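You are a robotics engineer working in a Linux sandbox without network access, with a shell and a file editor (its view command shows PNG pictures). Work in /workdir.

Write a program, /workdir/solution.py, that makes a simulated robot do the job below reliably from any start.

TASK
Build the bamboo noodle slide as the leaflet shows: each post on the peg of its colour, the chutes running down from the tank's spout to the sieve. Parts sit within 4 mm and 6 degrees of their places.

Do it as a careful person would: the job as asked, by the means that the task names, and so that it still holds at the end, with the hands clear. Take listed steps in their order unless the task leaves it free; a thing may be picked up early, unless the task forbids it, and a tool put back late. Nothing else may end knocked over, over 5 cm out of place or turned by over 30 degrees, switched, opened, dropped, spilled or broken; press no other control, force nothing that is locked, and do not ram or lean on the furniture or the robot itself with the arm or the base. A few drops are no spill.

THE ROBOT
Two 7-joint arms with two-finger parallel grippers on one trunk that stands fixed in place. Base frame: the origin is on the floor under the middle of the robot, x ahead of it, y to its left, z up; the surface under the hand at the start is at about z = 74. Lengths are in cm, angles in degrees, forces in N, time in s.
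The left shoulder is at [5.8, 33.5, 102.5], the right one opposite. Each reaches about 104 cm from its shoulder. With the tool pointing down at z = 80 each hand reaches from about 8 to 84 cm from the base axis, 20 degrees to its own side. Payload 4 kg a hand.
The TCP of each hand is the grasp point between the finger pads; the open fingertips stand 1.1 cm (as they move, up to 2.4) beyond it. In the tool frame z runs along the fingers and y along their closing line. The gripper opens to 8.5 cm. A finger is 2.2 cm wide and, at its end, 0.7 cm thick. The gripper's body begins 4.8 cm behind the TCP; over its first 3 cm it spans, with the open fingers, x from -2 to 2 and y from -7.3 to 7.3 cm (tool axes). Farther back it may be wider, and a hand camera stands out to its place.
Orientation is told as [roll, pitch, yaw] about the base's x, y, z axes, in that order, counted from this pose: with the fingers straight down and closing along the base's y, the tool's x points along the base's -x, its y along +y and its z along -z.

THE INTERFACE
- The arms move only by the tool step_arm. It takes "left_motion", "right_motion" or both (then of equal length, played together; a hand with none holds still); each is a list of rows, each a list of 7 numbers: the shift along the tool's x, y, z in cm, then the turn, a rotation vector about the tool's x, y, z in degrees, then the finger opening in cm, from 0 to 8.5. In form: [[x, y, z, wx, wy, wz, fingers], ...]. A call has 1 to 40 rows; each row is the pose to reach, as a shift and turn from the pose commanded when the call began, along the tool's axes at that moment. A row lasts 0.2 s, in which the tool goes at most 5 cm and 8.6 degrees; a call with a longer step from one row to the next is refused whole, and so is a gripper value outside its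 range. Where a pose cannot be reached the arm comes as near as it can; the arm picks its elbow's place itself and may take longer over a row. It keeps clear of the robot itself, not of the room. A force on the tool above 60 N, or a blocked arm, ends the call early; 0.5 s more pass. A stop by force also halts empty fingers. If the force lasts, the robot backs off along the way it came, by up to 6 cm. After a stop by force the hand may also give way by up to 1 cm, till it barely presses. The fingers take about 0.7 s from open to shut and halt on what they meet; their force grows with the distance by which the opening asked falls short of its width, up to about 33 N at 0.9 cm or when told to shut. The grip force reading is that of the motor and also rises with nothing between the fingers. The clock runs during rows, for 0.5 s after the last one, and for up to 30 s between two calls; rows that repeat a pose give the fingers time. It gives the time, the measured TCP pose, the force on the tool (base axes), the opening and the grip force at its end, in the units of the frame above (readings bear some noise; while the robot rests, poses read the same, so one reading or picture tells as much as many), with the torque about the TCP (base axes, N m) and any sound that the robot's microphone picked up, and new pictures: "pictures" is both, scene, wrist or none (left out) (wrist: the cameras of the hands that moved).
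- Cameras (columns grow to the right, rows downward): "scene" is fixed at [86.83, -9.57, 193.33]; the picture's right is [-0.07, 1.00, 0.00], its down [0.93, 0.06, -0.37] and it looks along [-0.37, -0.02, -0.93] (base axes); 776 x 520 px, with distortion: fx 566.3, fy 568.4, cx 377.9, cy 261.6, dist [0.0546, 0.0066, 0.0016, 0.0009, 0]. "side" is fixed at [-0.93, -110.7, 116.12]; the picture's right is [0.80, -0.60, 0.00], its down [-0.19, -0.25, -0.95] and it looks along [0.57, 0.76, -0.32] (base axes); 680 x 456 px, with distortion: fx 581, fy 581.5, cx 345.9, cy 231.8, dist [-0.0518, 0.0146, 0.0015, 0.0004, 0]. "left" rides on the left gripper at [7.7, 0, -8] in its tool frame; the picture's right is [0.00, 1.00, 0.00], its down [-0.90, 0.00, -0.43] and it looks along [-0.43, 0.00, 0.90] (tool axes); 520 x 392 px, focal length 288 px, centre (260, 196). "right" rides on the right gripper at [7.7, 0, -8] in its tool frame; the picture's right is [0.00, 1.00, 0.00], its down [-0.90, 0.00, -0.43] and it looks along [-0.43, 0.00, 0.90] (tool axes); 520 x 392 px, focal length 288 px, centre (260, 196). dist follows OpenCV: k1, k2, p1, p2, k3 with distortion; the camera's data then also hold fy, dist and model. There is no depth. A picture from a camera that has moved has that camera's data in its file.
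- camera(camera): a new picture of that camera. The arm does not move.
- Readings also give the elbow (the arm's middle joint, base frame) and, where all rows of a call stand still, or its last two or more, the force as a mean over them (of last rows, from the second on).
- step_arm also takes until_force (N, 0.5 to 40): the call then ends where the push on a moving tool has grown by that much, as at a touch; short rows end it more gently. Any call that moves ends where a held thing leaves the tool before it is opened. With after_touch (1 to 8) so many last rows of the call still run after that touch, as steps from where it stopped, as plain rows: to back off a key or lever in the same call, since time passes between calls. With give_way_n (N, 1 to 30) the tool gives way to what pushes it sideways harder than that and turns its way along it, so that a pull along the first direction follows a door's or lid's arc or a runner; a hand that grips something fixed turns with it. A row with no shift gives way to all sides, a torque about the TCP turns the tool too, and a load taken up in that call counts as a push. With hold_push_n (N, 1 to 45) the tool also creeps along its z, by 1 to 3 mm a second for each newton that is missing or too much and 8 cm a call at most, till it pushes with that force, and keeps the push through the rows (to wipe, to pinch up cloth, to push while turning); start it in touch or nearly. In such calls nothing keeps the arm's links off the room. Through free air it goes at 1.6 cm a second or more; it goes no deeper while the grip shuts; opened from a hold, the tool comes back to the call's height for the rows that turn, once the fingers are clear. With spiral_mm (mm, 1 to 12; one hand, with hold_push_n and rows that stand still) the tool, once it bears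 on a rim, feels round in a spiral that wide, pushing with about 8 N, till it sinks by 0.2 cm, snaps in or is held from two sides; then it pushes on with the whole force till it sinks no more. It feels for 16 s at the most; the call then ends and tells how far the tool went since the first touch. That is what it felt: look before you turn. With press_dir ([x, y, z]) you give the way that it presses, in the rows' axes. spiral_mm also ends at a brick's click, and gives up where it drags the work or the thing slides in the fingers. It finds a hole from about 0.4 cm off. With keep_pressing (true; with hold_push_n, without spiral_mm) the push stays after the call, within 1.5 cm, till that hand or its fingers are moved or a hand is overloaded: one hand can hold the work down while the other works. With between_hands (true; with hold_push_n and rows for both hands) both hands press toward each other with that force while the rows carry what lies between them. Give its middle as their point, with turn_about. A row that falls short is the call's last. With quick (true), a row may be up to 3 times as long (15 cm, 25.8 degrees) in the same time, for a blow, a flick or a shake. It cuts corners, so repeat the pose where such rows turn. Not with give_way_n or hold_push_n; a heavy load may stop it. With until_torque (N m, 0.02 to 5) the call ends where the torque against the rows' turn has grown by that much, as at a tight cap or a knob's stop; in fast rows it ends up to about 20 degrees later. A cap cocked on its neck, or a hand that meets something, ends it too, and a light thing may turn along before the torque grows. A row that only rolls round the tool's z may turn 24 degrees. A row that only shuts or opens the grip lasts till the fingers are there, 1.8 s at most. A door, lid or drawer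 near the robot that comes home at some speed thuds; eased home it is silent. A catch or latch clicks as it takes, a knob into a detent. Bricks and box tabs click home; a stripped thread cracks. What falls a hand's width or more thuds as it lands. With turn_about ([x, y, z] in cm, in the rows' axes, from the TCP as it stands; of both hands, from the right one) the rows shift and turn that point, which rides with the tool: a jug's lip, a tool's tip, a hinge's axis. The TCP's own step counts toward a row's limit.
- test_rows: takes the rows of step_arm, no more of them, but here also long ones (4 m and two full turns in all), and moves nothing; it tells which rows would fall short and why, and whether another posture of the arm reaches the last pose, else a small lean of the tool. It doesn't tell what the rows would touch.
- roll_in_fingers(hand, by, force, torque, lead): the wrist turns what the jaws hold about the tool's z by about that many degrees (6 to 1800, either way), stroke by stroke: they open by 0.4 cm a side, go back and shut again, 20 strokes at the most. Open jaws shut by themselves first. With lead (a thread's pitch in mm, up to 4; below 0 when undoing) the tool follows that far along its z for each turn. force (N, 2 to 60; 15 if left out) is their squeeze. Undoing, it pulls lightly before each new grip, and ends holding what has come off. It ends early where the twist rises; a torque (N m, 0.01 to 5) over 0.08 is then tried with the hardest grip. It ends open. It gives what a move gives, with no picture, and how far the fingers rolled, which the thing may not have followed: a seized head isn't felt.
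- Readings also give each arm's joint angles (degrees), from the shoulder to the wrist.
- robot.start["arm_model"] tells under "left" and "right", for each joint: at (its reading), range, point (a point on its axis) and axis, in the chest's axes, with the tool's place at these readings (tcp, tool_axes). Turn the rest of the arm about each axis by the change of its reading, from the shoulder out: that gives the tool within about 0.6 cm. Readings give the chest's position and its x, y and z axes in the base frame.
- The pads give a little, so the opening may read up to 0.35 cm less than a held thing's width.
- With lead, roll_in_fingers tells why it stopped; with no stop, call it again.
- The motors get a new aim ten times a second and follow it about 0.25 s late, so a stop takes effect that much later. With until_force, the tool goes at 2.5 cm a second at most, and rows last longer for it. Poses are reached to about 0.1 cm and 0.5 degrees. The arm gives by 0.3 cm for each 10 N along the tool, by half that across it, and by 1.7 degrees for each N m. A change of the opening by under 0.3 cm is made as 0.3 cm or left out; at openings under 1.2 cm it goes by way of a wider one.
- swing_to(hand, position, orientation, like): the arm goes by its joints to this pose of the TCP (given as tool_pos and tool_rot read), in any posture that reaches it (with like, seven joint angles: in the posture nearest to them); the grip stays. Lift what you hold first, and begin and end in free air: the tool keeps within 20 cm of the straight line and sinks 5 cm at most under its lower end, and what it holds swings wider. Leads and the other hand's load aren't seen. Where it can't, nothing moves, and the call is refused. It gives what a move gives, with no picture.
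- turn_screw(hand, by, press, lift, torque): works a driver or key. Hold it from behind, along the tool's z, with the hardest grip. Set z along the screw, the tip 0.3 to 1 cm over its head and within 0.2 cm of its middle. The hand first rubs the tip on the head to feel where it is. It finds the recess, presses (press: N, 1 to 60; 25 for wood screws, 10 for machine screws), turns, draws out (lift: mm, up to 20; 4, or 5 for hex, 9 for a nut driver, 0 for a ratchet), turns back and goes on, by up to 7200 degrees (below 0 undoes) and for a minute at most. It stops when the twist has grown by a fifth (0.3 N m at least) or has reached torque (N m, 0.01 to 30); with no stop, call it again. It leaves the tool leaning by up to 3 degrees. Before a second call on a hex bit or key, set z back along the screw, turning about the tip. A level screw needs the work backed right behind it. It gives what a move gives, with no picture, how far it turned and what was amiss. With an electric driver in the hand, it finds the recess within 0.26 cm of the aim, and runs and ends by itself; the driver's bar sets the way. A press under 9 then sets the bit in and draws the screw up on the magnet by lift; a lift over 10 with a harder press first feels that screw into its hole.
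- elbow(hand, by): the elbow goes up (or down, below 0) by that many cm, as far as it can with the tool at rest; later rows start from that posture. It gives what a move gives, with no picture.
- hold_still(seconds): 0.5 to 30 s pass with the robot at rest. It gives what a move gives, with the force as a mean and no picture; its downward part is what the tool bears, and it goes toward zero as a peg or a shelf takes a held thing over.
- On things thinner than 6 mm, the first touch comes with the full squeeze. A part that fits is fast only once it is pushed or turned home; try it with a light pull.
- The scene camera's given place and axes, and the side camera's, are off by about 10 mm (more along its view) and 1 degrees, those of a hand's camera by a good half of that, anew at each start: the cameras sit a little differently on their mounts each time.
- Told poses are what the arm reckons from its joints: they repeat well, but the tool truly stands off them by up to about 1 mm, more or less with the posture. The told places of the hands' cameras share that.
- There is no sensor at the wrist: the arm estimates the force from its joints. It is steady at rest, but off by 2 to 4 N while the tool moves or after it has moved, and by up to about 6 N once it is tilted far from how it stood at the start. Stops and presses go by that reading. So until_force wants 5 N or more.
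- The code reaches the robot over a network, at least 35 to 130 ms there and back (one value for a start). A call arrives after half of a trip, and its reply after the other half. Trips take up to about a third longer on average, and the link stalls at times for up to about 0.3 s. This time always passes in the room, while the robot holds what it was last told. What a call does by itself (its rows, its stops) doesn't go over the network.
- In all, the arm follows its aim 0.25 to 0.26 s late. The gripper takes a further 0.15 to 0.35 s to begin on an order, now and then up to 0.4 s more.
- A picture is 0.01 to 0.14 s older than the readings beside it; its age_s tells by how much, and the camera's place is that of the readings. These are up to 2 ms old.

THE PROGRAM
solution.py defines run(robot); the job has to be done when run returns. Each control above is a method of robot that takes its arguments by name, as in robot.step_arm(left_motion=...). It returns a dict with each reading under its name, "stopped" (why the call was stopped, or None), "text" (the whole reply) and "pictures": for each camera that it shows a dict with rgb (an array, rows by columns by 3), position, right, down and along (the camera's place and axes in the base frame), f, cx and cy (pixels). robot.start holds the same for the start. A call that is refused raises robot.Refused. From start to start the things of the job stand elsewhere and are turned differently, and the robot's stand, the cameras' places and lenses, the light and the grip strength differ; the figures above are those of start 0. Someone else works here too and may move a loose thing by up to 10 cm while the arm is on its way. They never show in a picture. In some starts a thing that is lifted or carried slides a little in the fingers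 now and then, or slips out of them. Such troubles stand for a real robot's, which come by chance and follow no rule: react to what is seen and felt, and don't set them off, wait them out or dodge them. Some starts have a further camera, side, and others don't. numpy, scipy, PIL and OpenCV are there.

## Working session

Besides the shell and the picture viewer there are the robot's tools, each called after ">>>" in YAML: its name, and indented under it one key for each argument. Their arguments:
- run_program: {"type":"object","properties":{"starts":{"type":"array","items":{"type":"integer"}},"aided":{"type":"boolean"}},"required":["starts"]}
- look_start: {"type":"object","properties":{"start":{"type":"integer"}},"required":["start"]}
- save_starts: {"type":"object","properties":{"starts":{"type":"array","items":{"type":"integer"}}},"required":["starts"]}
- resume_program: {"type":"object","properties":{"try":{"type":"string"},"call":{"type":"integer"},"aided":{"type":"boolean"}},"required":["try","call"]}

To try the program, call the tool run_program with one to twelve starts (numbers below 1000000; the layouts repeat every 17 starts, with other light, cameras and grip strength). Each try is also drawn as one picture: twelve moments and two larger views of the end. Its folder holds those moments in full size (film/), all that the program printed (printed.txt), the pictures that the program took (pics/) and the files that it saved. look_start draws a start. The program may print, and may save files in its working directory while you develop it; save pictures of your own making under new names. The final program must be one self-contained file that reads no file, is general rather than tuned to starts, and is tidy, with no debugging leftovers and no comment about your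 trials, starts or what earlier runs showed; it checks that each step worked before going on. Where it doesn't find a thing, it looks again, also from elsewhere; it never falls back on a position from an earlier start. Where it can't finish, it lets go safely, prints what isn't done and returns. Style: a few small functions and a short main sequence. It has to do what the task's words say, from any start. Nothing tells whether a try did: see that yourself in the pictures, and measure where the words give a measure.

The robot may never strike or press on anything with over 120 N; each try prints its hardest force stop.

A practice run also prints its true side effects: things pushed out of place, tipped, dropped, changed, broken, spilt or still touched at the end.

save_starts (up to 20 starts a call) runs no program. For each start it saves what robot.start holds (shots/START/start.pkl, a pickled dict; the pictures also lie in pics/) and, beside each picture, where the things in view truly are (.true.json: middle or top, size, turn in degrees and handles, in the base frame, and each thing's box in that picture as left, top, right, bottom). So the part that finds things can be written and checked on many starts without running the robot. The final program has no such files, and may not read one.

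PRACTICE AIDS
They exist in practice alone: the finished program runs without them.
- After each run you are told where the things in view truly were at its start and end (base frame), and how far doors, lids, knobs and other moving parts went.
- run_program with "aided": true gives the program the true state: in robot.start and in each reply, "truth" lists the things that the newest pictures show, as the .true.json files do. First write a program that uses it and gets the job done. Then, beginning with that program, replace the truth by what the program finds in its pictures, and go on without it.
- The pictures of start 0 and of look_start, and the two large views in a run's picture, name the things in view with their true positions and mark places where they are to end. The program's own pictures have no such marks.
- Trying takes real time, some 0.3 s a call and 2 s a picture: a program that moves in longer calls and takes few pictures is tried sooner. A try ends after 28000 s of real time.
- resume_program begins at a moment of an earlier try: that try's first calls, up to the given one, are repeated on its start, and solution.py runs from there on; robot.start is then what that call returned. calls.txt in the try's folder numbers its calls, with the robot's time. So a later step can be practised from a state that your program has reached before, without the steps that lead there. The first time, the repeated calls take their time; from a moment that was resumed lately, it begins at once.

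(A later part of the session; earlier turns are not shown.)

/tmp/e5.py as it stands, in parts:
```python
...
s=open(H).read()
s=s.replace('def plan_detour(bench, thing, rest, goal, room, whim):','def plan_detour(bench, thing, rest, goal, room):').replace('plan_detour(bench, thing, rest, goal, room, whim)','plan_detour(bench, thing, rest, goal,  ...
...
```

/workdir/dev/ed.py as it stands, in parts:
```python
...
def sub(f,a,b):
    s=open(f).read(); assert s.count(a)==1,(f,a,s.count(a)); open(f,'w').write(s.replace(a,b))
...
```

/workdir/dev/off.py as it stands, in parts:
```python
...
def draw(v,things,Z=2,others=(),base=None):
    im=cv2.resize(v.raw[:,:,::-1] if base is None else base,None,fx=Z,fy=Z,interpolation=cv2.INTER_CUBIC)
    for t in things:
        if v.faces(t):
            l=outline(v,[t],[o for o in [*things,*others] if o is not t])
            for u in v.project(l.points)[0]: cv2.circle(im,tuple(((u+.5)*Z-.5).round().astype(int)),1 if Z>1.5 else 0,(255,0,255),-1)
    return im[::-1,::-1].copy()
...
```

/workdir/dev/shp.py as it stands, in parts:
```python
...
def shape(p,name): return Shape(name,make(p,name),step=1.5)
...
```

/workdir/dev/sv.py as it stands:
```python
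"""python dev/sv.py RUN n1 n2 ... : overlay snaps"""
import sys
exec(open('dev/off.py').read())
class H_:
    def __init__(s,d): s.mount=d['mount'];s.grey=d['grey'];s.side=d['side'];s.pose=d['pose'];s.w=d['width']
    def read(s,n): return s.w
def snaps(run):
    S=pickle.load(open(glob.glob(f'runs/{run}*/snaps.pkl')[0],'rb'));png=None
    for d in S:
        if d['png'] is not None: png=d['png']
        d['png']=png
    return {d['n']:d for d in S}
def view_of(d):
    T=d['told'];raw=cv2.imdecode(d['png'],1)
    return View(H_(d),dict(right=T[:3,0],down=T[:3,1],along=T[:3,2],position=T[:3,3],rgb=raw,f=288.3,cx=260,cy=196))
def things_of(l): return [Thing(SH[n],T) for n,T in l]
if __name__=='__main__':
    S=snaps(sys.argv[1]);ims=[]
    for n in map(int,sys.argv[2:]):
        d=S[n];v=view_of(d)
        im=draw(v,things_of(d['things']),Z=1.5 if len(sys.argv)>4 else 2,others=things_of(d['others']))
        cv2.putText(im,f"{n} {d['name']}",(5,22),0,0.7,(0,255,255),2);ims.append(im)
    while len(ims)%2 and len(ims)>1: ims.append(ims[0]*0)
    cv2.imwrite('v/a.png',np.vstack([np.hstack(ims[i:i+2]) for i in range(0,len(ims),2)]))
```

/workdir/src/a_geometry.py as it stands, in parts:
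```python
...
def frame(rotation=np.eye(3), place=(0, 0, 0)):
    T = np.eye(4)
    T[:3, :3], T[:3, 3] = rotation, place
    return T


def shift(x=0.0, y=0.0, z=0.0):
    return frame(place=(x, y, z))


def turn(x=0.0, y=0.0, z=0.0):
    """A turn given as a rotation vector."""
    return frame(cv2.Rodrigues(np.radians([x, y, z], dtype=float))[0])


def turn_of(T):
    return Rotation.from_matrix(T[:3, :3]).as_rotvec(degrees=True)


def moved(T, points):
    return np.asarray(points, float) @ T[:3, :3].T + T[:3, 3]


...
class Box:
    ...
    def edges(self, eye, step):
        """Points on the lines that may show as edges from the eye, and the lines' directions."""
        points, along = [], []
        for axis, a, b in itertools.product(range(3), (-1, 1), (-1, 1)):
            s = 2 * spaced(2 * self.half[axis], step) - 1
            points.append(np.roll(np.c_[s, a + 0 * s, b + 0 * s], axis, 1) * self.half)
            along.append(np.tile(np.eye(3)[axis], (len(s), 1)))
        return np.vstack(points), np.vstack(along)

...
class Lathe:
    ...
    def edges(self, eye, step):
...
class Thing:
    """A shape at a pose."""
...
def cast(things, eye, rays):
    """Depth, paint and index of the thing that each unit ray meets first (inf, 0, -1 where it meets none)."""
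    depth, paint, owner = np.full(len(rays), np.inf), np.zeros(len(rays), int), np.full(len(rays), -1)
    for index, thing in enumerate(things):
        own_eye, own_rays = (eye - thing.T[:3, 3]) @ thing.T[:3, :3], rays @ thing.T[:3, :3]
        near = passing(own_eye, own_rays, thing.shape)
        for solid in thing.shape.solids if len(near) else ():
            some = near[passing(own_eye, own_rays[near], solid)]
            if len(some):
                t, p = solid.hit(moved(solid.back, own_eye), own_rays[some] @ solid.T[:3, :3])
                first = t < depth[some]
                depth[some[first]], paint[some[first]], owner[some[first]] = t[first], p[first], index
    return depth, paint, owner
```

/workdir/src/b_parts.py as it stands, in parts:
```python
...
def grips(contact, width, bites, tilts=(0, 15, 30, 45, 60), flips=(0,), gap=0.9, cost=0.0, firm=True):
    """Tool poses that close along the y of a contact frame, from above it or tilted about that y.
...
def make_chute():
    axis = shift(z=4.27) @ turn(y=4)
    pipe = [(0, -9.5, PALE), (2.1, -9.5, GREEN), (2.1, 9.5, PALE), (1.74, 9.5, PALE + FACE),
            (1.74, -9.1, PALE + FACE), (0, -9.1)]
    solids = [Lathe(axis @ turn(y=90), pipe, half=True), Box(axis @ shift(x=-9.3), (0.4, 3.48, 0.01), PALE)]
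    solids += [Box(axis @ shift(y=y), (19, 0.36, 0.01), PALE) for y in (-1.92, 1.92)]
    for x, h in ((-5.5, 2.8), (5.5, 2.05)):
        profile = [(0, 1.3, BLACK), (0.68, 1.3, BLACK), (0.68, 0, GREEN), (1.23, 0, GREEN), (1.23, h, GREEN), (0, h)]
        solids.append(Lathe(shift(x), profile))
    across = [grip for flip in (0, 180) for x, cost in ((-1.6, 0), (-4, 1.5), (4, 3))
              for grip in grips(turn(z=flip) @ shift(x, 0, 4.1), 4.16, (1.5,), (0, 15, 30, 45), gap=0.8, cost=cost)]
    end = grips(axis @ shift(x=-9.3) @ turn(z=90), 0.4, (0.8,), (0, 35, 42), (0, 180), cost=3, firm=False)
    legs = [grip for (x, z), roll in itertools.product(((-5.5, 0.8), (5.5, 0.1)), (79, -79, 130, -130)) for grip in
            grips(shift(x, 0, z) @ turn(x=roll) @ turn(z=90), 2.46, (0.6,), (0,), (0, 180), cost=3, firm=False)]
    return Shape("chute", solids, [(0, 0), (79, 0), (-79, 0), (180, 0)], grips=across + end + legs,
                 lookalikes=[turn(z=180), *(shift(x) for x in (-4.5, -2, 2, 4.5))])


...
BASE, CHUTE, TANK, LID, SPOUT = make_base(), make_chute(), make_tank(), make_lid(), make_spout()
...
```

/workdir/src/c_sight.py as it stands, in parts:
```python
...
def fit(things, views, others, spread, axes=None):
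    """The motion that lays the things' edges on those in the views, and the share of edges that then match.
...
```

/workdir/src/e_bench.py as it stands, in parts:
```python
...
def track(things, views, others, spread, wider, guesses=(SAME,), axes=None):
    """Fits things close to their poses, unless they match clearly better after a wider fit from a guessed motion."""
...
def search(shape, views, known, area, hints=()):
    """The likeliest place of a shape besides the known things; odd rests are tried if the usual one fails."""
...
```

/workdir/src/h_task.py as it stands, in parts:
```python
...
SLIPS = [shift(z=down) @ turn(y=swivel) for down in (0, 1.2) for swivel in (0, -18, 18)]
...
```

View /workdir/v/a.png

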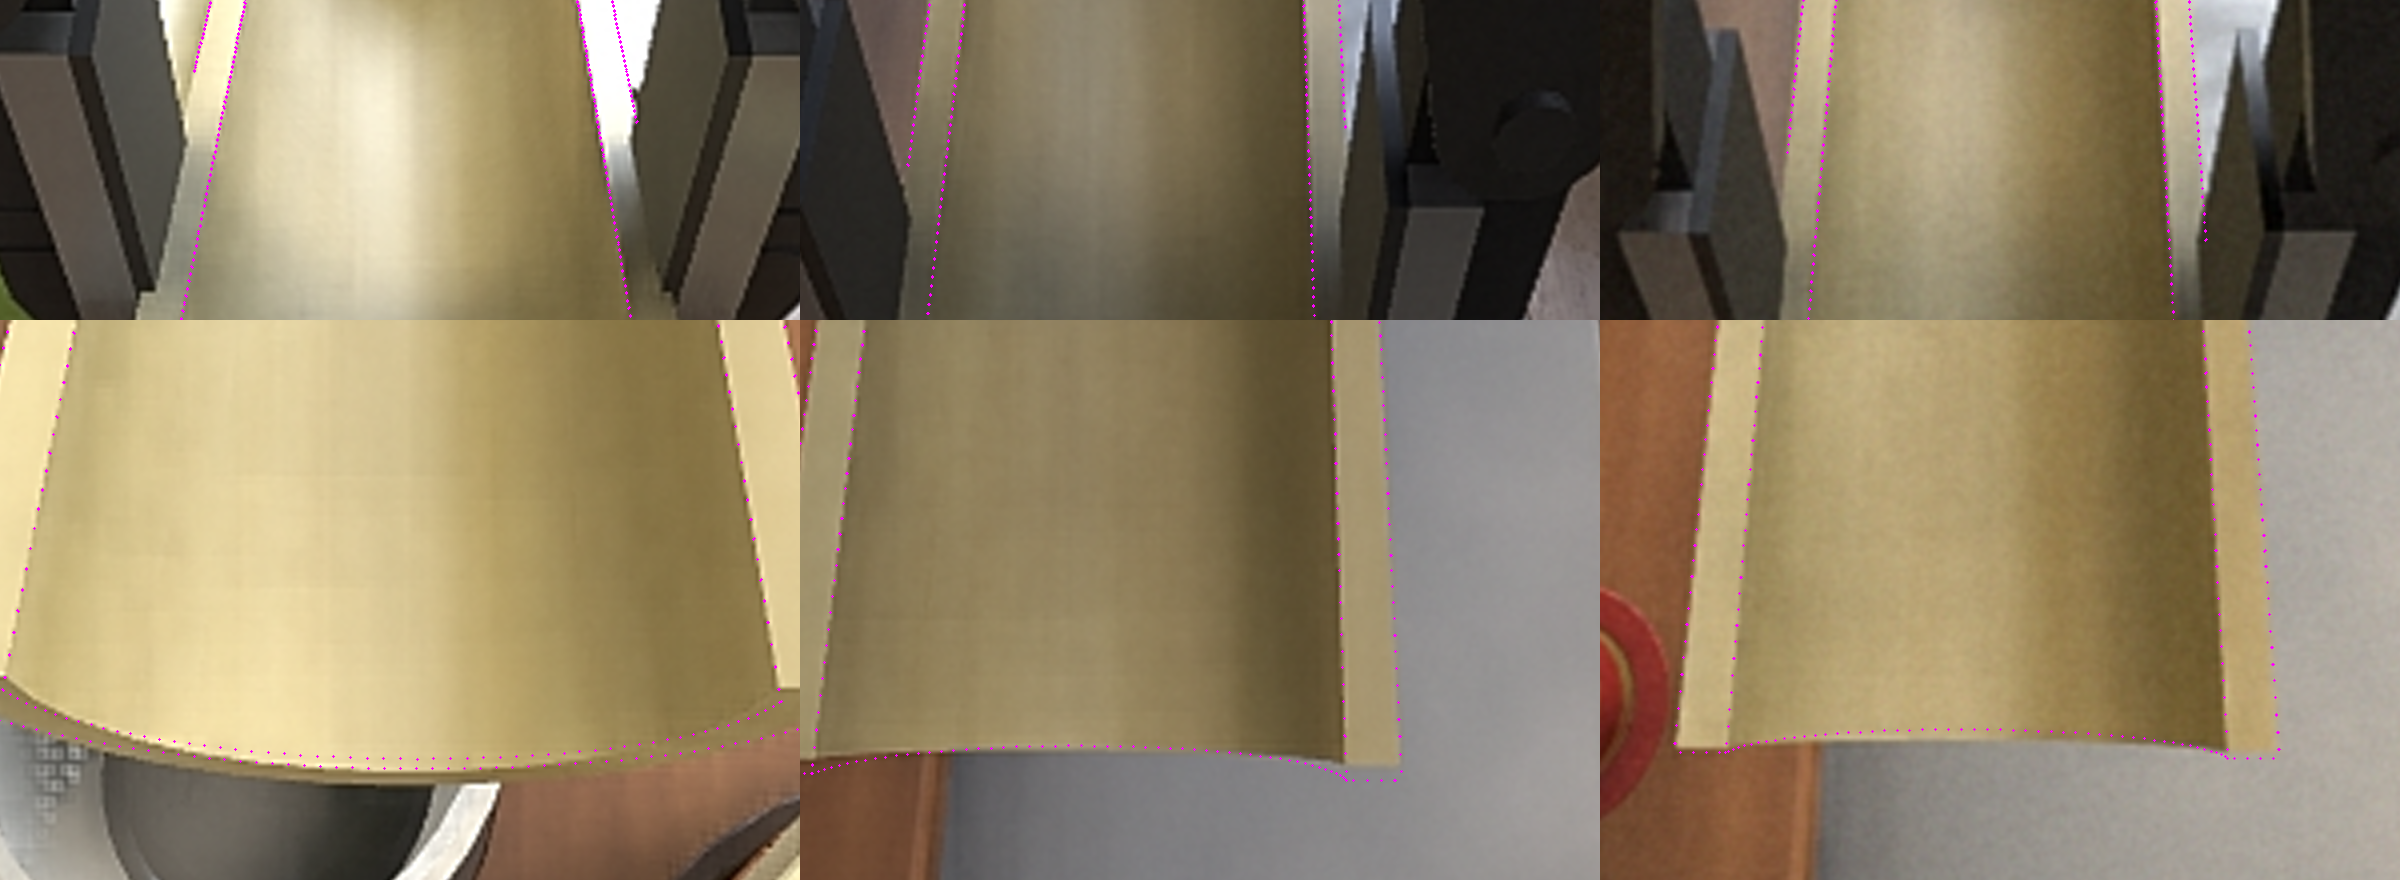

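```bash
cd /workdir && cp -r src /tmp/src_030 && cat dev/off.py dev/ed.py dev/mk.sh && python - <<'E'
exec(open('dev/ed.py').read())
sub(A,"""        points, along = [], []
        for solid in self.shape.solids:
            T = self.T @ solid.T
            own_points, own_along = solid.edges((eye - T[:3, 3]) @ T[:3, :3], step)
""","""        points, along, own_eye = [], [], moved(inv(self.T), eye)
        for solid in self.shape.solids:
            T = self.T @ solid.T
            own_points, own_along = solid.edges(moved(solid.back, own_eye), step)
""")
sub(A,"own_rays[some] @ solid.T[:3, :3])","own_rays[some] @ solid.back[:3, :3].T)")
sub(B,"    axis = shift(z=4.27) @ turn(y=4)\n    pipe","    axis = frame([(1, 0, 0), (0, 1, 0), (-0.07, 0, 1)], (0, 0, 4.27))  # sheared: it slopes, but its ends are plumb\n    pipe")
sub(B,"end = grips(axis @ shift(x=-9.3) @ turn(z=90), 0.4","end = grips(shift(-9.3, 0, 4.92) @ turn(z=90), 0.4")
E
sh dev/mk.sh
cat > dev/t43.py <<'E'
"""re-measure chutes in hand (home) and placed, with the current model"""
exec(open('dev/sv.py').read().split("if __name__")[0])
import re
out=[]
for f in sorted(glob.glob('runs/030_start*/log.txt')):
    run=f.split('/')[1];L=open(f).read().splitlines();S=snaps(run)
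    for i,l in enumerate(L):
        if ' legs ' in l and ' placed ' in L[i+1]:
            old=np.array(re.search(r'legs \[([^\]]*)\]',l).group(1).split(),float).reshape(2,3).mean(0)
            d=S[int(L[i-1].split('#')[1].split()[0])];v=view_of(d);t=things_of(d['things'])[0]
            rel=int((t.T[:3,0]@d['pose'][:3,0])>0);T=t.T
            for k in range(2):
                ch,m=fit([Thing(CHUTE,T)],[v],things_of(d['others']),(0.1,0.15,0.08,2,1.2,0.6),d['pose']);T=ch@T
            new=old+T[:3,3]-t.T[:3,3]
            out.append((rel,*(old@t.T[:3,:3]),*(new@t.T[:3,:3]),float(L[i-1].split('#')[1].split()[1]),m))
out=np.array(out)
for r in(0,1): o=out[out[:,0]==r];print(r,len(o),o[:,1:].mean(0).round(3),o[:,1:].std(0).round(3))
E
OMP_NUM_THREADS=1 python dev/t43.py
```

```text
import pickle,glob,sys,time,os
for f in sorted(glob.glob('src/[a-h]_*.py')): exec(compile(open(f).read(),f,'exec'))
from mont import mont
np.set_printoptions(precision=2,suppress=True,linewidth=170)
class FakeRobot:
    def __init__(s,st): s.start=st
def load(s):
    L=pickle.load(open(glob.glob(f'runs/00[78]_start{s}/exp.pkl')[0],'rb'))
    H={sd:Hand(FakeRobot(L[0][2]),sd) for sd in SIDES};V=[];truth={}
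    for sd,c,o,t in L:
        H[sd].reading=o;V.append(View(H[sd],c))
    for h in H.values(): h.grey=grey_of([v.raw for v in V if v.hand is h])
    return H,V
NAMES={'noodle slide base':BASE,'bamboo chute':CHUTE,'bamboo water tank':TANK,'cane spout':SPOUT,'tank lid':LID,'striped dipping cup':CUP,**{f'{n}-banded bamboo post':POSTS[b] for n,b in(('red',RED),('yellow',YELLOW),('blue',BLUE),('white',WHITE))}}
def truth_of(s):
    import json
    T={}
    for f in glob.glob(f'shots/{s}/pics/*.true.json'):
        for t in json.load(open(f))['things']: T[(t['name'],*t['centre'])]=t
    return list(T.values())
def draw(v,things,Z=2,others=(),base=None):
    im=cv2.resize(v.raw[:,:,::-1] if base is None else base,None,fx=Z,fy=Z,interpolation=cv2.INTER_CUBIC)
    for t in things:
        if v.faces(t):
            l=outline(v,[t],[o for o in [*things,*others] if o is not t])
            for u in v.project(l.points)[0]: cv2.circle(im,tuple(((u+.5)*Z-.5).round().astype(int)),1 if Z>1.5 else 0,(255,0,255),-1)
    return im[::-1,::-1].copy()
PAL=np.array([(255,0,255),(0,200,0),(150,230,255),(60,140,190),(0,100,255),(0,40,140),(50,60,90),(0,0,255),(0,255,255),(255,0,0),(255,255,255),(130,130,130),(0,0,0)],'u1')
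def paints(v): return PAL[v.odds[:13].argmax(0)][::-1,::-1].copy()
def loadcal(s):
    H,V=load(s);bT,m=pickle.load(open(f'dev/cal{s}.pkl','rb'))
    for k in H:H[k].mount=m[k]
    return H,V,Thing(BASE,bT)
def desc(t):
    z=t.T[:3,2];return f'{t.shape.name:12s} {t.centre.round(1)} yaw {heading(t.T[:3,0]):.0f} tilt {angle(z,UP):.0f}'
SH={x.name:x for x in [BASE,LEAFLET,*KIT,*TRAYS]}
def found(s): return [Thing(SH[n],T) for n,T in pickle.load(open(f'dev/found{s}.pkl','rb'))]
def crop(v,th,others,size=300,R=None,show=True,paint=False):
    u,d=v.project(th.centre);r=(R or th.shape.radius*1.15)*v.focal/d;k=size/2/r
    M=np.array([[-k,0,size/2+k*u[0]],[0,-k,size/2+k*u[1]]])
    im=cv2.warpAffine(PAL[v.odds[:13].argmax(0)] if paint else v.raw[:,:,::-1],M,(size,size),flags=cv2.INTER_NEAREST if paint else cv2.INTER_CUBIC)
    if show:
        for p in v.project(outline(v,[th],others).points)[0]: cv2.circle(im,tuple((M@np.r_[p,1]).round().astype(int)),1,(255,0,255),-1)
    return im
def bestviews(V,th,others,n):
    return sorted([v for v in V if v.faces(th) and v.inside(v.project(th.centre)[0],25)],key=lambda v:-len(outline(v,[th],others).points))[:n]
A,B,C,D,E,F,G,H=['src/'+n for n in 'a_geometry.py b_parts.py c_sight.py d_arm.py e_bench.py f_plan.py g_look.py h_task.py'.split()]
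def sub(f,a,b):
    s=open(f).read(); assert s.count(a)==1,(f,a,s.count(a)); open(f,'w').write(s.replace(a,b))
def swap(f,start,end,new):
    s=open(f).read(); a=s.index(start); b=s.index(end,a+1) if end else len(s); open(f,'w').write(s[:a]+new+s[b:])
cd /workdir; if [ "$1" = final ]; then cat src/*.py | grep -v '# DEV$' > solution.py; else cat src/*.py dev/tail.py > solution.py; fi; python -c "import solution"; wc -l solution.py
1984 solution.py
0 22 [-0.03 -0.    0.04 -0.02  0.01  0.02  0.65  0.71] [0.04 0.05 0.05 0.05 0.06 0.03 0.06 0.05]
1 13 [ 0.1  -0.02  0.02  0.02  0.01  0.04  0.6   0.68] [0.07 0.04 0.04 0.07 0.05 0.05 0.06 0.07]
```

```bash
cd /workdir && cat > dev/t44.py <<'E'
exec(open('dev/sv.py').read().split("if __name__")[0])
S=snaps('030_start54');ims=[]
def measure(d,L,rounds):
    v=view_of(d);P=d['pose'];oth=things_of(d['others'])
    for k in range(rounds):
        guesses=[P@s@inv(P) for s in SLIPS];th=Thing(CHUTE,P@L)
        ch,m=track([th],[v],oth,(0.1,0.15,0.08,2,1.2,0.6),(0.6,0.15,0.6,2.5,8,2),guesses,P)
        g=inv(P)@ch@P;L=g@L;print(d['n'],k,round(m,2),g[:3,3],turn_of(g))
    ims.append(draw(v,[Thing(CHUTE,P@L)],Z=1.5,others=oth));return L
d=S[34];G=None
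d=S[35];L0=inv(d['pose'])@d['things'][0][1]
g=frame(turn(-3.85,27.07,-0.64)[:3,:3],(-0.17,0.1,1.64));L=inv(g)@L0
for n in(35,39,40,41,45,49): L=measure(S[n],L,3)
cv2.imwrite('v/a.png',np.vstack([np.hstack(ims[i:i+3]) for i in range(0,len(ims),3)]))
E
OMP_NUM_THREADS=1 python dev/t44.py
```

```text
35 0 0.43 [-0.19 -0.02  1.11] [-1.23 23.03  0.25]
35 1 0.51 [-0.15  0.02  0.06] [ 0.43  0.13 -0.14]
35 2 0.51 [-0. -0.  0.] [-0.01  0.    0.  ]
39 0 0.46 [-0.2   0.09 -0.09] [ 2.67  4.79 -1.16]
39 1 0.46 [ 0.  0. -0.] [ 0.01 -0.01 -0.  ]
39 2 0.46 [-0. -0.  0.] [-0.07 -0.01  0.03]
40 0 0.42 [ 0.32 -0.24  0.66] [-6.41 -4.33  4.79]
40 1 0.43 [ 0.1  -0.   -0.04] [-0.04 -0.13  0.05]
40 2 0.44 [ 0.13 -0.   -0.05] [-0.05 -0.16  0.05]
41 0 0.47 [ 0.15  0.03 -0.03] [ 0.32 -0.53 -0.01]
41 1 0.47 [ 0.04  0.   -0.02] [ 0.06 -0.06 -0.01]
41 2 0.49 [ 0.11 -0.   -0.05] [-0.08 -0.15  0.05]
45 0 0.48 [-0.06 -0.1  -0.13] [-2.6   1.02  1.08]
45 1 0.48 [ 0.   -0.02 -0.  ] [-0.39 -0.    0.14]
45 2 0.48 [ 0. -0. -0.] [-0.07  0.    0.02]
49 0 0.5 [-0.02  0.02  0.  ] [ 0.24  0.55 -0.1 ]
49 1 0.5 [-0.    0.01  0.  ] [ 0.15  0.01 -0.06]
49 2 0.5 [-0.    0.01  0.  ] [ 0.12  0.01 -0.05]
```

View /workdir/v/a.png

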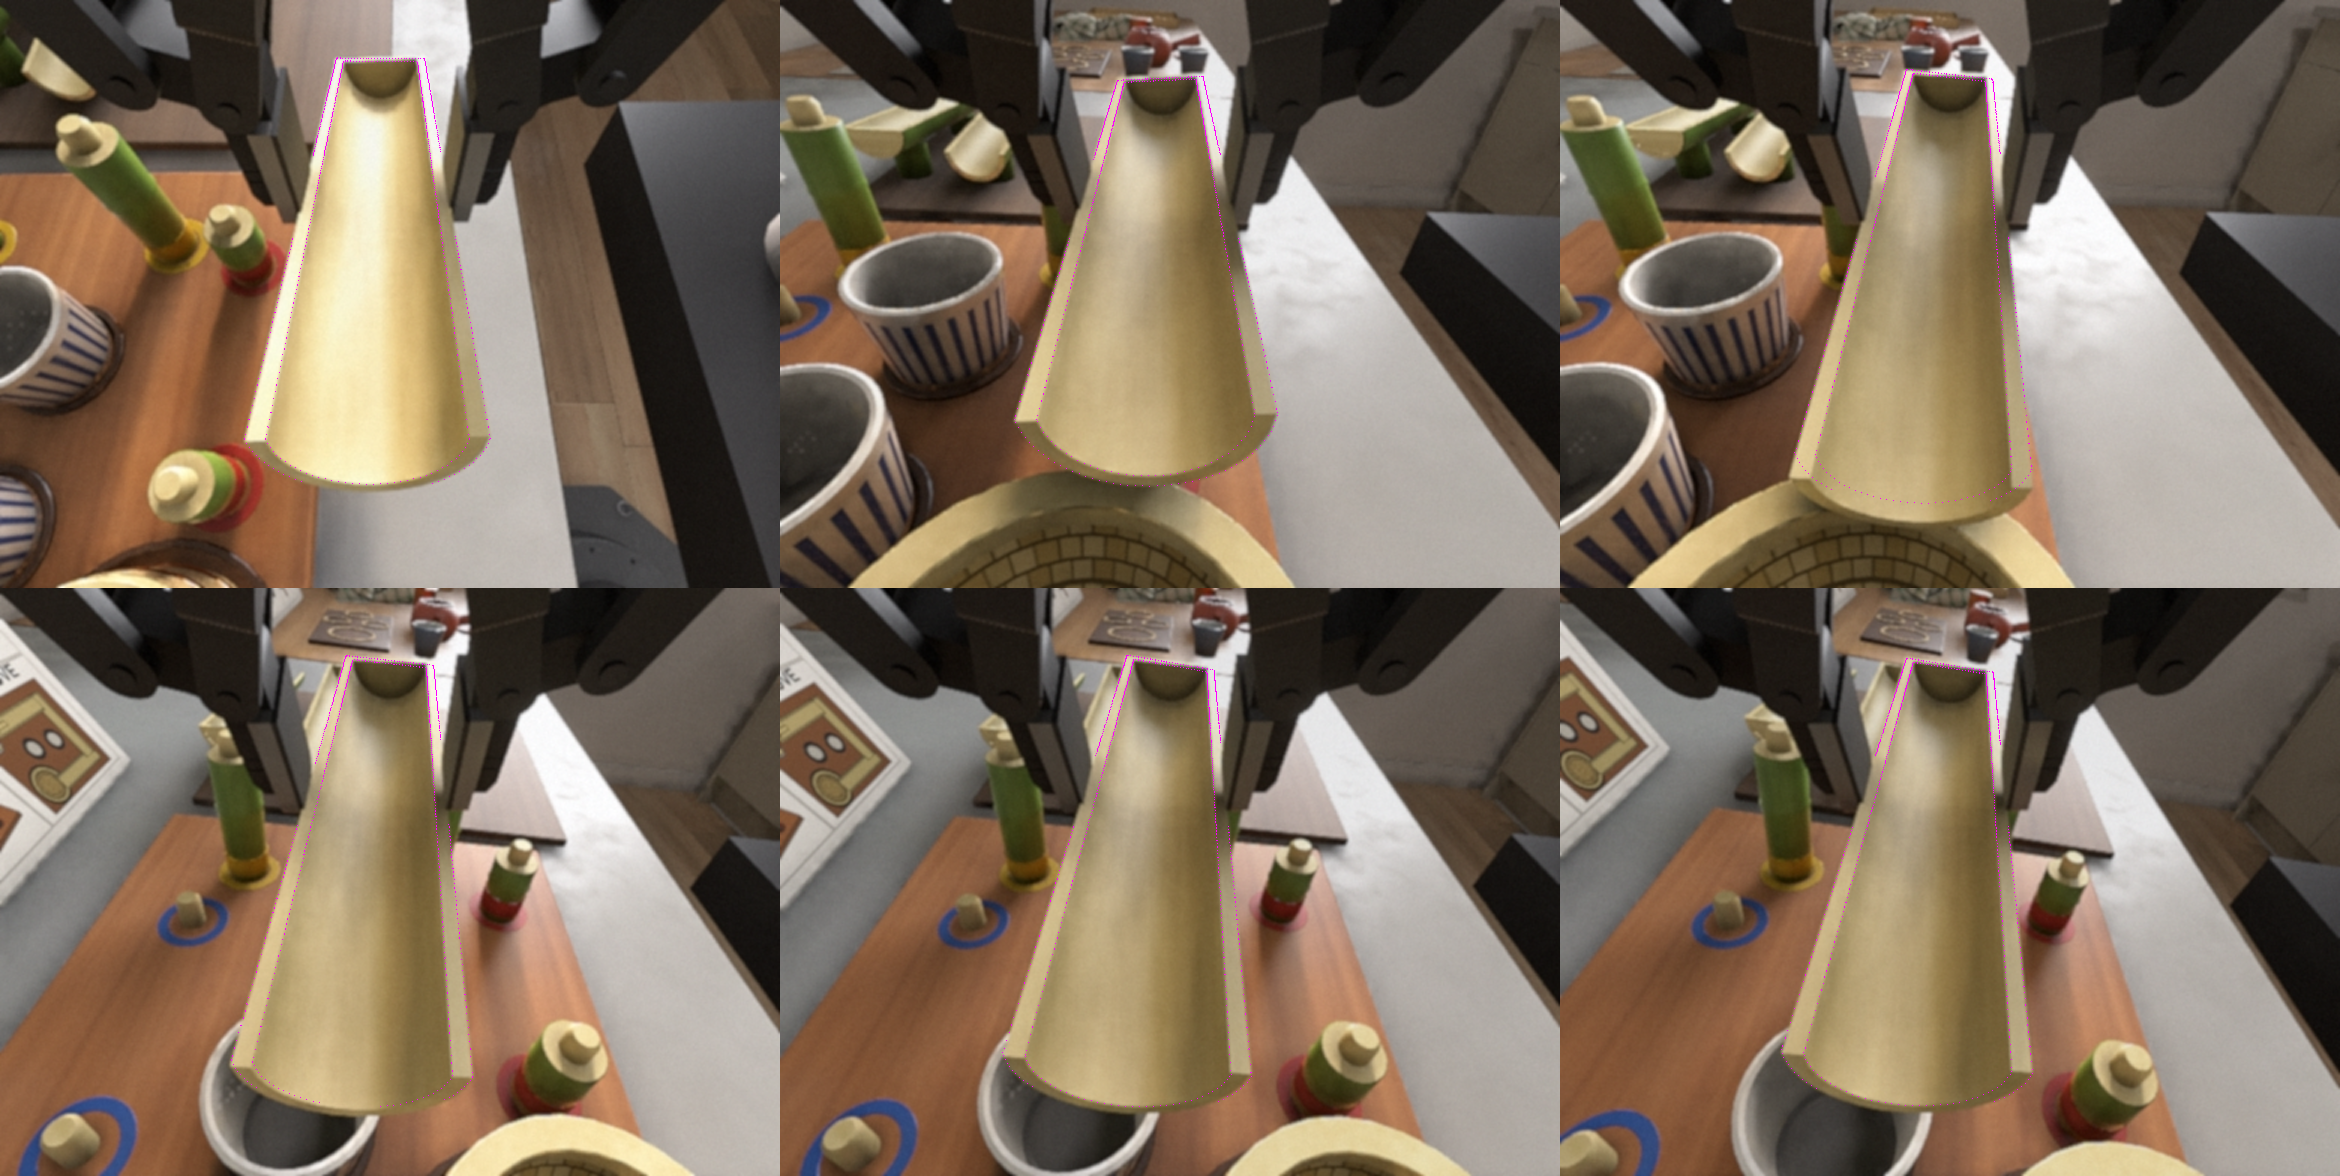

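```bash
cd /workdir && grep -n "base base\|TROUBLE\|search" runs/030_start47/log.txt | sed -n '19,30p' | cut -c1-330; grep "base base" runs/030_start47/log.txt | cut -c1-400; ls runs/030_start47/pics | grep png | awk -F_ '$1>185 && $1<200'; cat dev/res.py dev/tail.py; cat dev/t14.py
```

```text
39:[38 90s] search 0.61 spout [56.8  33.66 74.61] yaw 164.6 tilt 90.3 
183:[187 431s] TROUBLE 11 the right hand was stopped on its way
188:[194 453s] search 0.52 blue post [72.29  2.3  75.21] yaw 87.4 tilt 90.5 
189:[194 453s] TROUBLE 11 the blue post cannot be reached
194:[201 491s] search 0.49 blue post [72.26  2.28 75.18] yaw -96.9 tilt 89.6 
195:[201 491s] TROUBLE 11 the blue post cannot be reached
199:[207 519s] search 0.49 blue post [72.27  2.27 75.21] yaw -94.5 tilt 89.4 
200:[207 519s] TROUBLE 11 the blue post cannot be reached
204:[213 546s] search 0.48 blue post [72.27  2.3  75.19] yaw -95.8 tilt 89.7 
205:[213 546s] TROUBLE 11 the blue post cannot be reached
209:[219 574s] search 0.49 blue post [72.26  2.26 75.2 ] yaw -95.4 tilt 89.2 
210:[219 574s] TROUBLE 11 the blue post cannot be reached
[38 90s] base base [ 51.93 -14.07  75.7 ] yaw -90.1 tilt 0.0 [ 29.5 -73.5  92.   45.5] leaflet [80.2  -8.56 87.46] yaw -3.5 tilt 0.0 post tray [51.   17.32 74.95] yaw -0.1 tilt 0.0 chute tray [ 54.35 -46.08  74.4 ] yaw 3.3 tilt 0.0
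186_right.png
192_right.png
195_right.png
198_right.png
"""python dev/res.py RUN STEP [LAST] : builds a solution.py that resumes at a step; prints the call number"""
import sys,pickle,glob,os,base64
os.system('sh dev/mk.sh')
d=pickle.load(open(glob.glob(f'runs/{sys.argv[1]}*/states.pkl')[0],'rb'))[int(sys.argv[2])]
open('solution.py','a').write(f"\nimport base64\nRESUME=(pickle.loads(base64.b64decode({base64.b64encode(pickle.dumps(d))!r})),{','.join(sys.argv[2:])})\n")
if os.path.exists('dev/extra.py'): open('solution.py','a').write(open('dev/extra.py').read())
print('call',d['call'])


import pickle, time, traceback, os
np.set_printoptions(precision=2, suppress=True, linewidth=250)
LOG = dict(f=None, n=0, t=0, calls=0, truth=None, snaps=[])
SH = {x.name: x for x in [BASE, LEAFLET, *KIT, *TRAYS]}
def note(*a):
    if LOG['f'] is None: LOG['f'] = open('log.txt', 'w')
    a = [np.round(np.array(x, float), 2) if isinstance(x, (list, np.ndarray)) else x for x in a]
    print(f"[{LOG['calls']} {LOG['t']:.0f}s]", *[str(x).replace('\n', ' ') for x in a], file=LOG['f'], flush=True)
def desc(t):
    return f'{t.shape.name} {t.centre.round(2)} yaw {heading(t.T[:3,0]):.1f} tilt {angle(t.T[:3,2],UP):.1f}'
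def gap(A, B):
    return np.r_[B[:3, 3] - A[:3, 3], turn_of(B @ inv(A))].round(2)
def truth_near(t):
    tr = LOG['truth']; tr = tr['things'] if isinstance(tr, dict) else tr
    if not tr: return ''
    b = min(tr, key=lambda x: norm(np.array(x['centre']) - t.centre))
    return f"true {b['centre']} {b['yaw']} {b['tilt']}" if norm(np.array(b['centre']) - t.centre) < 3 else ''
def snap(name, v, things, others, *a):
    LOG['n'] += 1
    note(name, f"#{LOG['n']}", *a, desc(things[0]), truth_near(things[0]))
    LOG['snaps'].append(dict(n=LOG['n'], name=name, png=cv2.imencode('.png', v.raw)[1] if not LOG['snaps'] or LOG.get('v') is not v else None, told=v.told, mount=v.hand.mount, grey=v.hand.grey,
        side=v.hand.side, pose=v.gripper.T, width=v.hand.read('gripper_width'), things=[(t.shape.name, t.T) for t in things], others=[(t.shape.name, t.T) for t in others], truth=LOG['truth']))
    LOG['v'] = v
class Proxy:
    def __init__(s, r): s.r = r; s.start = r.start; s.Refused = r.Refused; s.f = open('replies.txt', 'w')
    def __getattr__(s, name):
        def call(**k):
            LOG['calls'] += 1
            o = getattr(s.r, name)(**k)
            LOG['t'] = o.get('time_s', LOG['t'])
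            if name == 'camera': LOG['truth'] = o.get('truth')
            print(LOG['calls'], name, {a: (len(b), np.round(b[-1], 2).tolist()) if a.endswith('motion') else b for a, b in k.items()}, o['text'].replace('\n', ' | ')[:1500] if name != 'camera' else '', file=s.f, flush=True)
            if LOG['calls'] > MAXCALLS: raise SystemExit
            return o
        return call
MAXCALLS = 900
RESUME = None
def dump(t): return None if t is None else (t.shape.name, t.T)
def undump(d): return None if d is None else Thing(SH[d[0]], d[1])
real_survey = survey
STATES = {}
def checkpoint(bench, index):
    if RESUME and len(RESUME) > 2 and index > RESUME[2]: raise SystemExit
    if index in STATES: return
    STATES[index] = dict(call=LOG['calls'], base=dump(bench.base), area=bench.area, fixtures=list(map(dump, bench.fixtures)), loose=list(map(dump, bench.loose)),
        built={k: dump(t) for k, t in bench.built.items()}, hands=[(h.mount, h.grey, h.opening) for h in bench.hands])
    pickle.dump(STATES, open('states.pkl', 'wb'))
    note('STEP', index)
def survey(bench, scatter):
    if not RESUME: return real_survey(bench, scatter)
    d = RESUME[0]; LOG['calls'] = d['call']
    bench.base, bench.area, bench.fixtures, bench.loose = undump(d['base']), d['area'], list(map(undump, d['fixtures'])), list(map(undump, d['loose']))
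    bench.built = {k: undump(t) for k, t in d['built'].items()}; bench.surveyed = True
    for h, (h.mount, h.grey, h.opening) in ((h, x) for h, x in zip(bench.hands, d['hands'])): pass
real_run = run
def run(robot):
    t = time.process_time()
    try: real_run(Proxy(robot))
    except BaseException: note('CRASH', traceback.format_exc()); print(traceback.format_exc()[-600:])
    note('cpu', time.process_time() - t)
    pickle.dump(LOG['snaps'], open('snaps.pkl', 'wb'))
"""offline: plan sequence for odd things"""
exec(open('dev/off.py').read())
def note(*a): pass
def undump(d): return Thing(SH[d[0]], d[1])
def bench_of(run,step):
    d=pickle.load(open(glob.glob(f'runs/{run}*/states.pkl')[0],'rb'))[step]
    b=Bench(FakeRobot({}));b.base,b.area,b.fixtures,b.loose=undump(d['base']),d['area'],list(map(undump,d['fixtures'])),list(map(undump,d['loose']))
    b.built={k:undump(t) for k,t in d['built'].items()}
    return b
def chain(b,idx,verbose=True):
    out=[]
    for n in range(5):
        t0=time.time()
        try: plan,spot=next_move(b,STEPS[idx])
        except Trouble as e: out.append(f'FAIL {time.time()-t0:.0f}s');break
        if verbose: print(f'{time.time()-t0:.0f}s',plan.hand.side,round(plan.cost,1),desc(plan.thing),course_of(plan.hand.side,plan.pick),course_of(plan.hand.side,plan.place),plan.grip.width)
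        out.append(f'{plan.thing.shape.name[:3]}{plan.hand.side[0]}{plan.cost:.0f}/{angle(plan.pick[:3,2],-UP):.0f}>{angle(plan.place[:3,2],-UP):.0f}({time.time()-t0:.0f}s)')
        if spot is None: break
        b.remove(plan.thing);b.loose.append(Thing(plan.thing.shape,plan.place@inv(plan.pick)@plan.thing.T))
    return out
if __name__=='__main__':
    print(chain(bench_of('015_start2',14),14))
```

```bash
cd /workdir && ls runs/030_start47/pics | grep png | tail -42 | tr '\n' ' '; python - <<'E'
import cv2,numpy as np,glob
fs=sorted(glob.glob('runs/030_start47/pics/*.png'));fs=[f for f in fs if int(f.split('/')[-1][:3])>186][:6]
ims=[cv2.resize(cv2.imread(f)[::-1,::-1],None,fx=1.5,fy=1.5,interpolation=cv2.INTER_CUBIC) for f in fs]
cv2.imwrite('v/a.png',np.vstack([np.hstack(ims[i:i+2]) for i in (0,2,4)]))
E
```

```text
184_right.png 186_right.png 192_right.png 195_right.png 198_right.png 202_left.png 207_left.png 212_left.png 216_right.png 224_left.png 226_left.png 228_left.png 232_right.png 234_right.png 236_right.png 239_right.png 241_right.png 243_right.png 246_right.png 248_right.png 250_right.png 252_right.png 255_right.png 257_right.png 259_right.png 261_right.png 265_right.png 267_right.png 269_right.png 271_right.png 274_right.png 276_right.png 278_right.png 280_right.png 282_right.png 285_right.png 287_right.png 289_right.png 291_right.png 294_right.png 296_right.png 298_right.png 
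```

View /workdir/v/a.png

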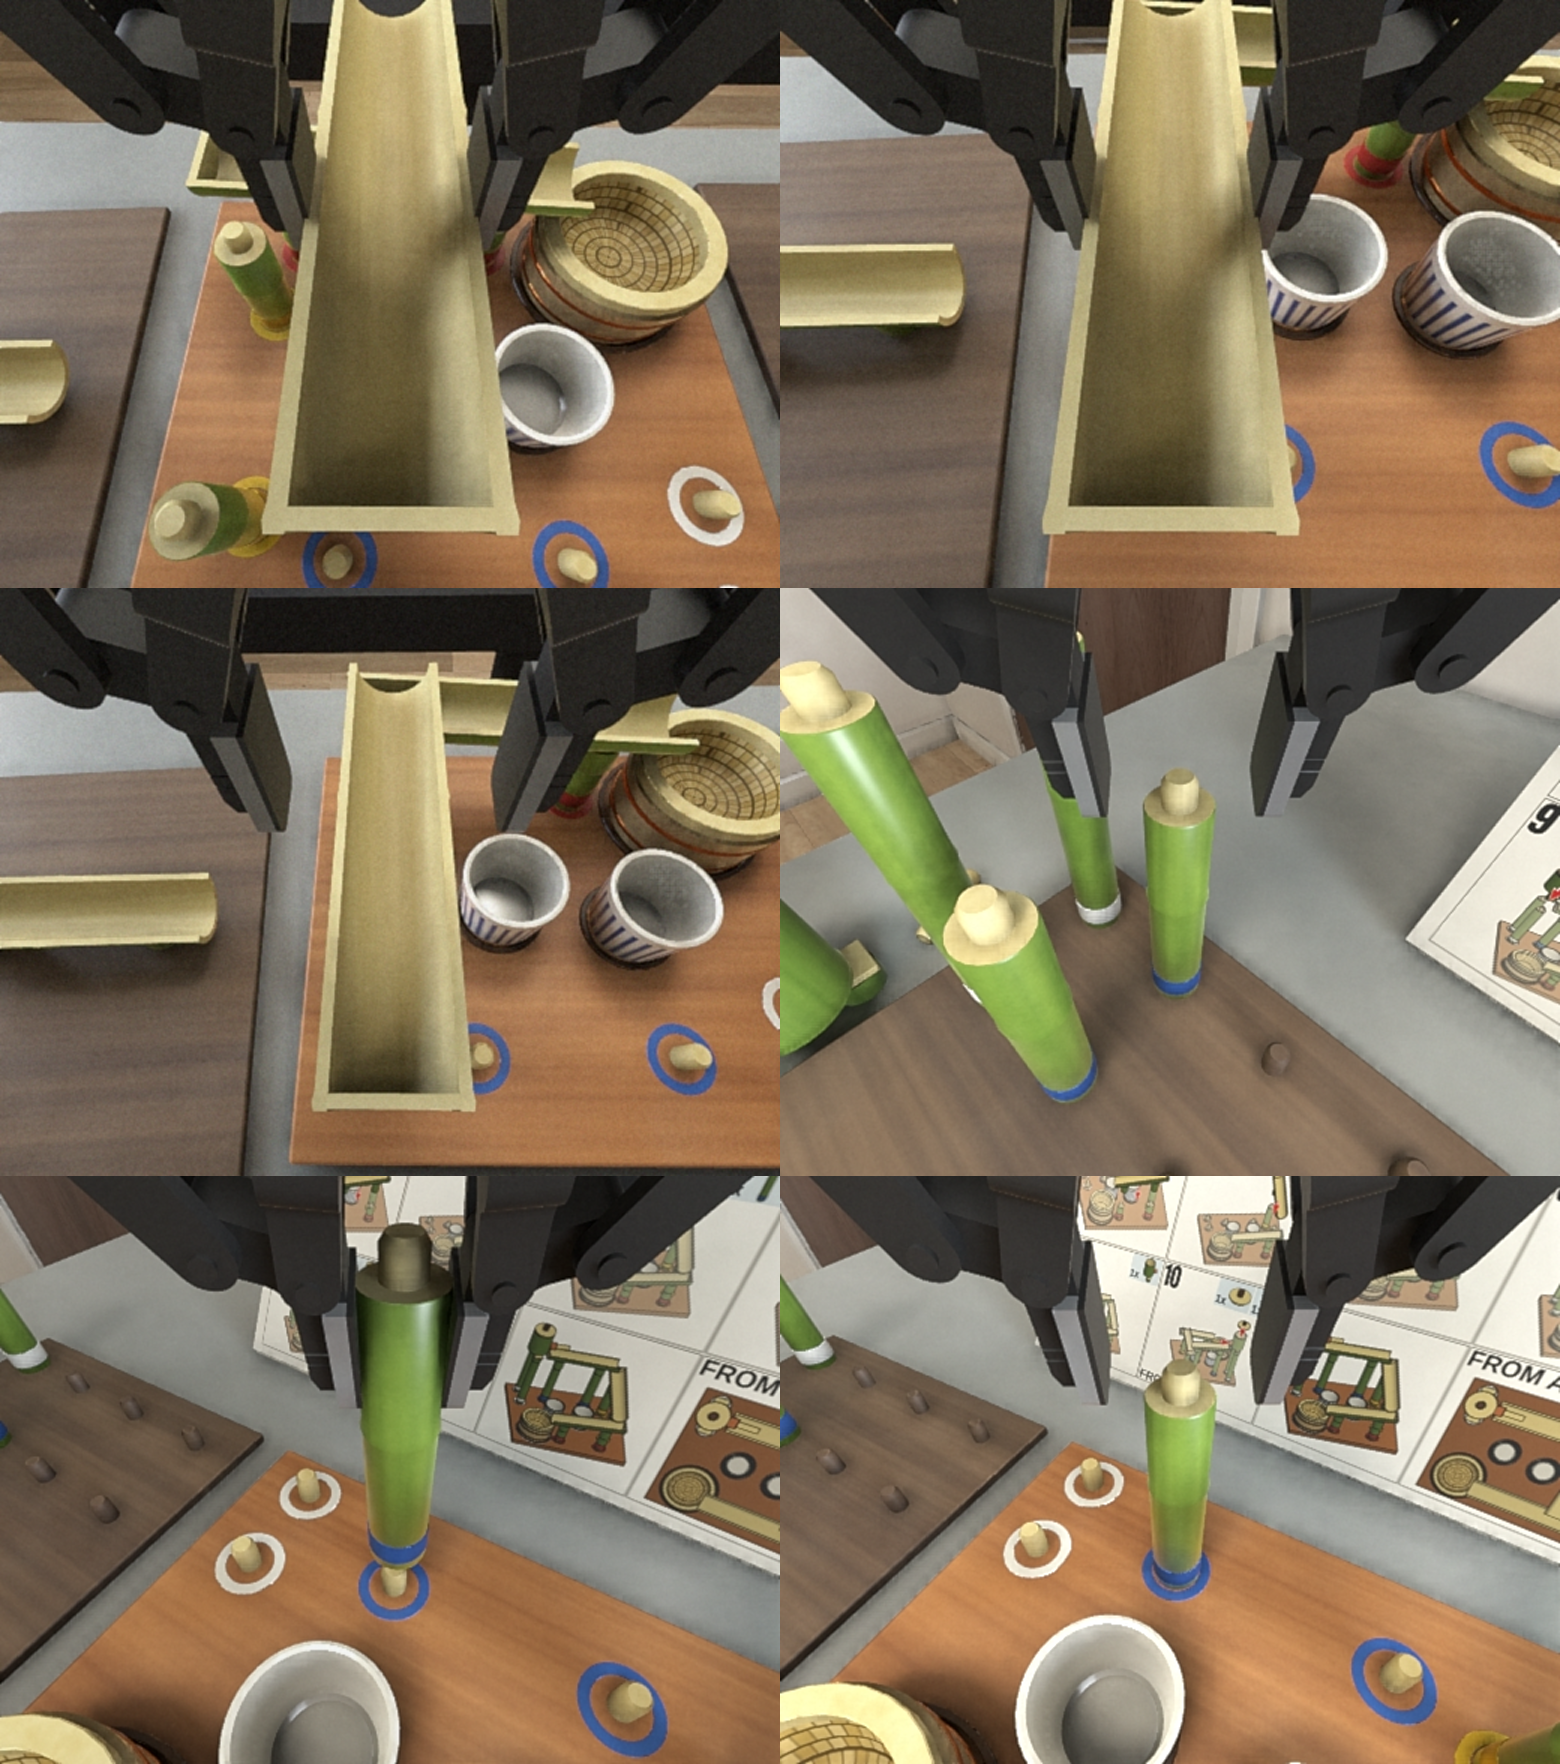

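```bash
cd /workdir && python - <<'E'
import cv2,numpy as np,glob
fs=[f'runs/030_start47/pics/{n}_right.png' for n in (232,234,236,239)]
ims=[cv2.resize(cv2.imread(f)[::-1,::-1],None,fx=1.3,fy=1.3,interpolation=cv2.INTER_CUBIC) for f in fs]
cv2.imwrite('v/a.png',np.vstack([np.hstack(ims[i:i+2]) for i in (0,2)]))
E
```

```text
(no output)
```

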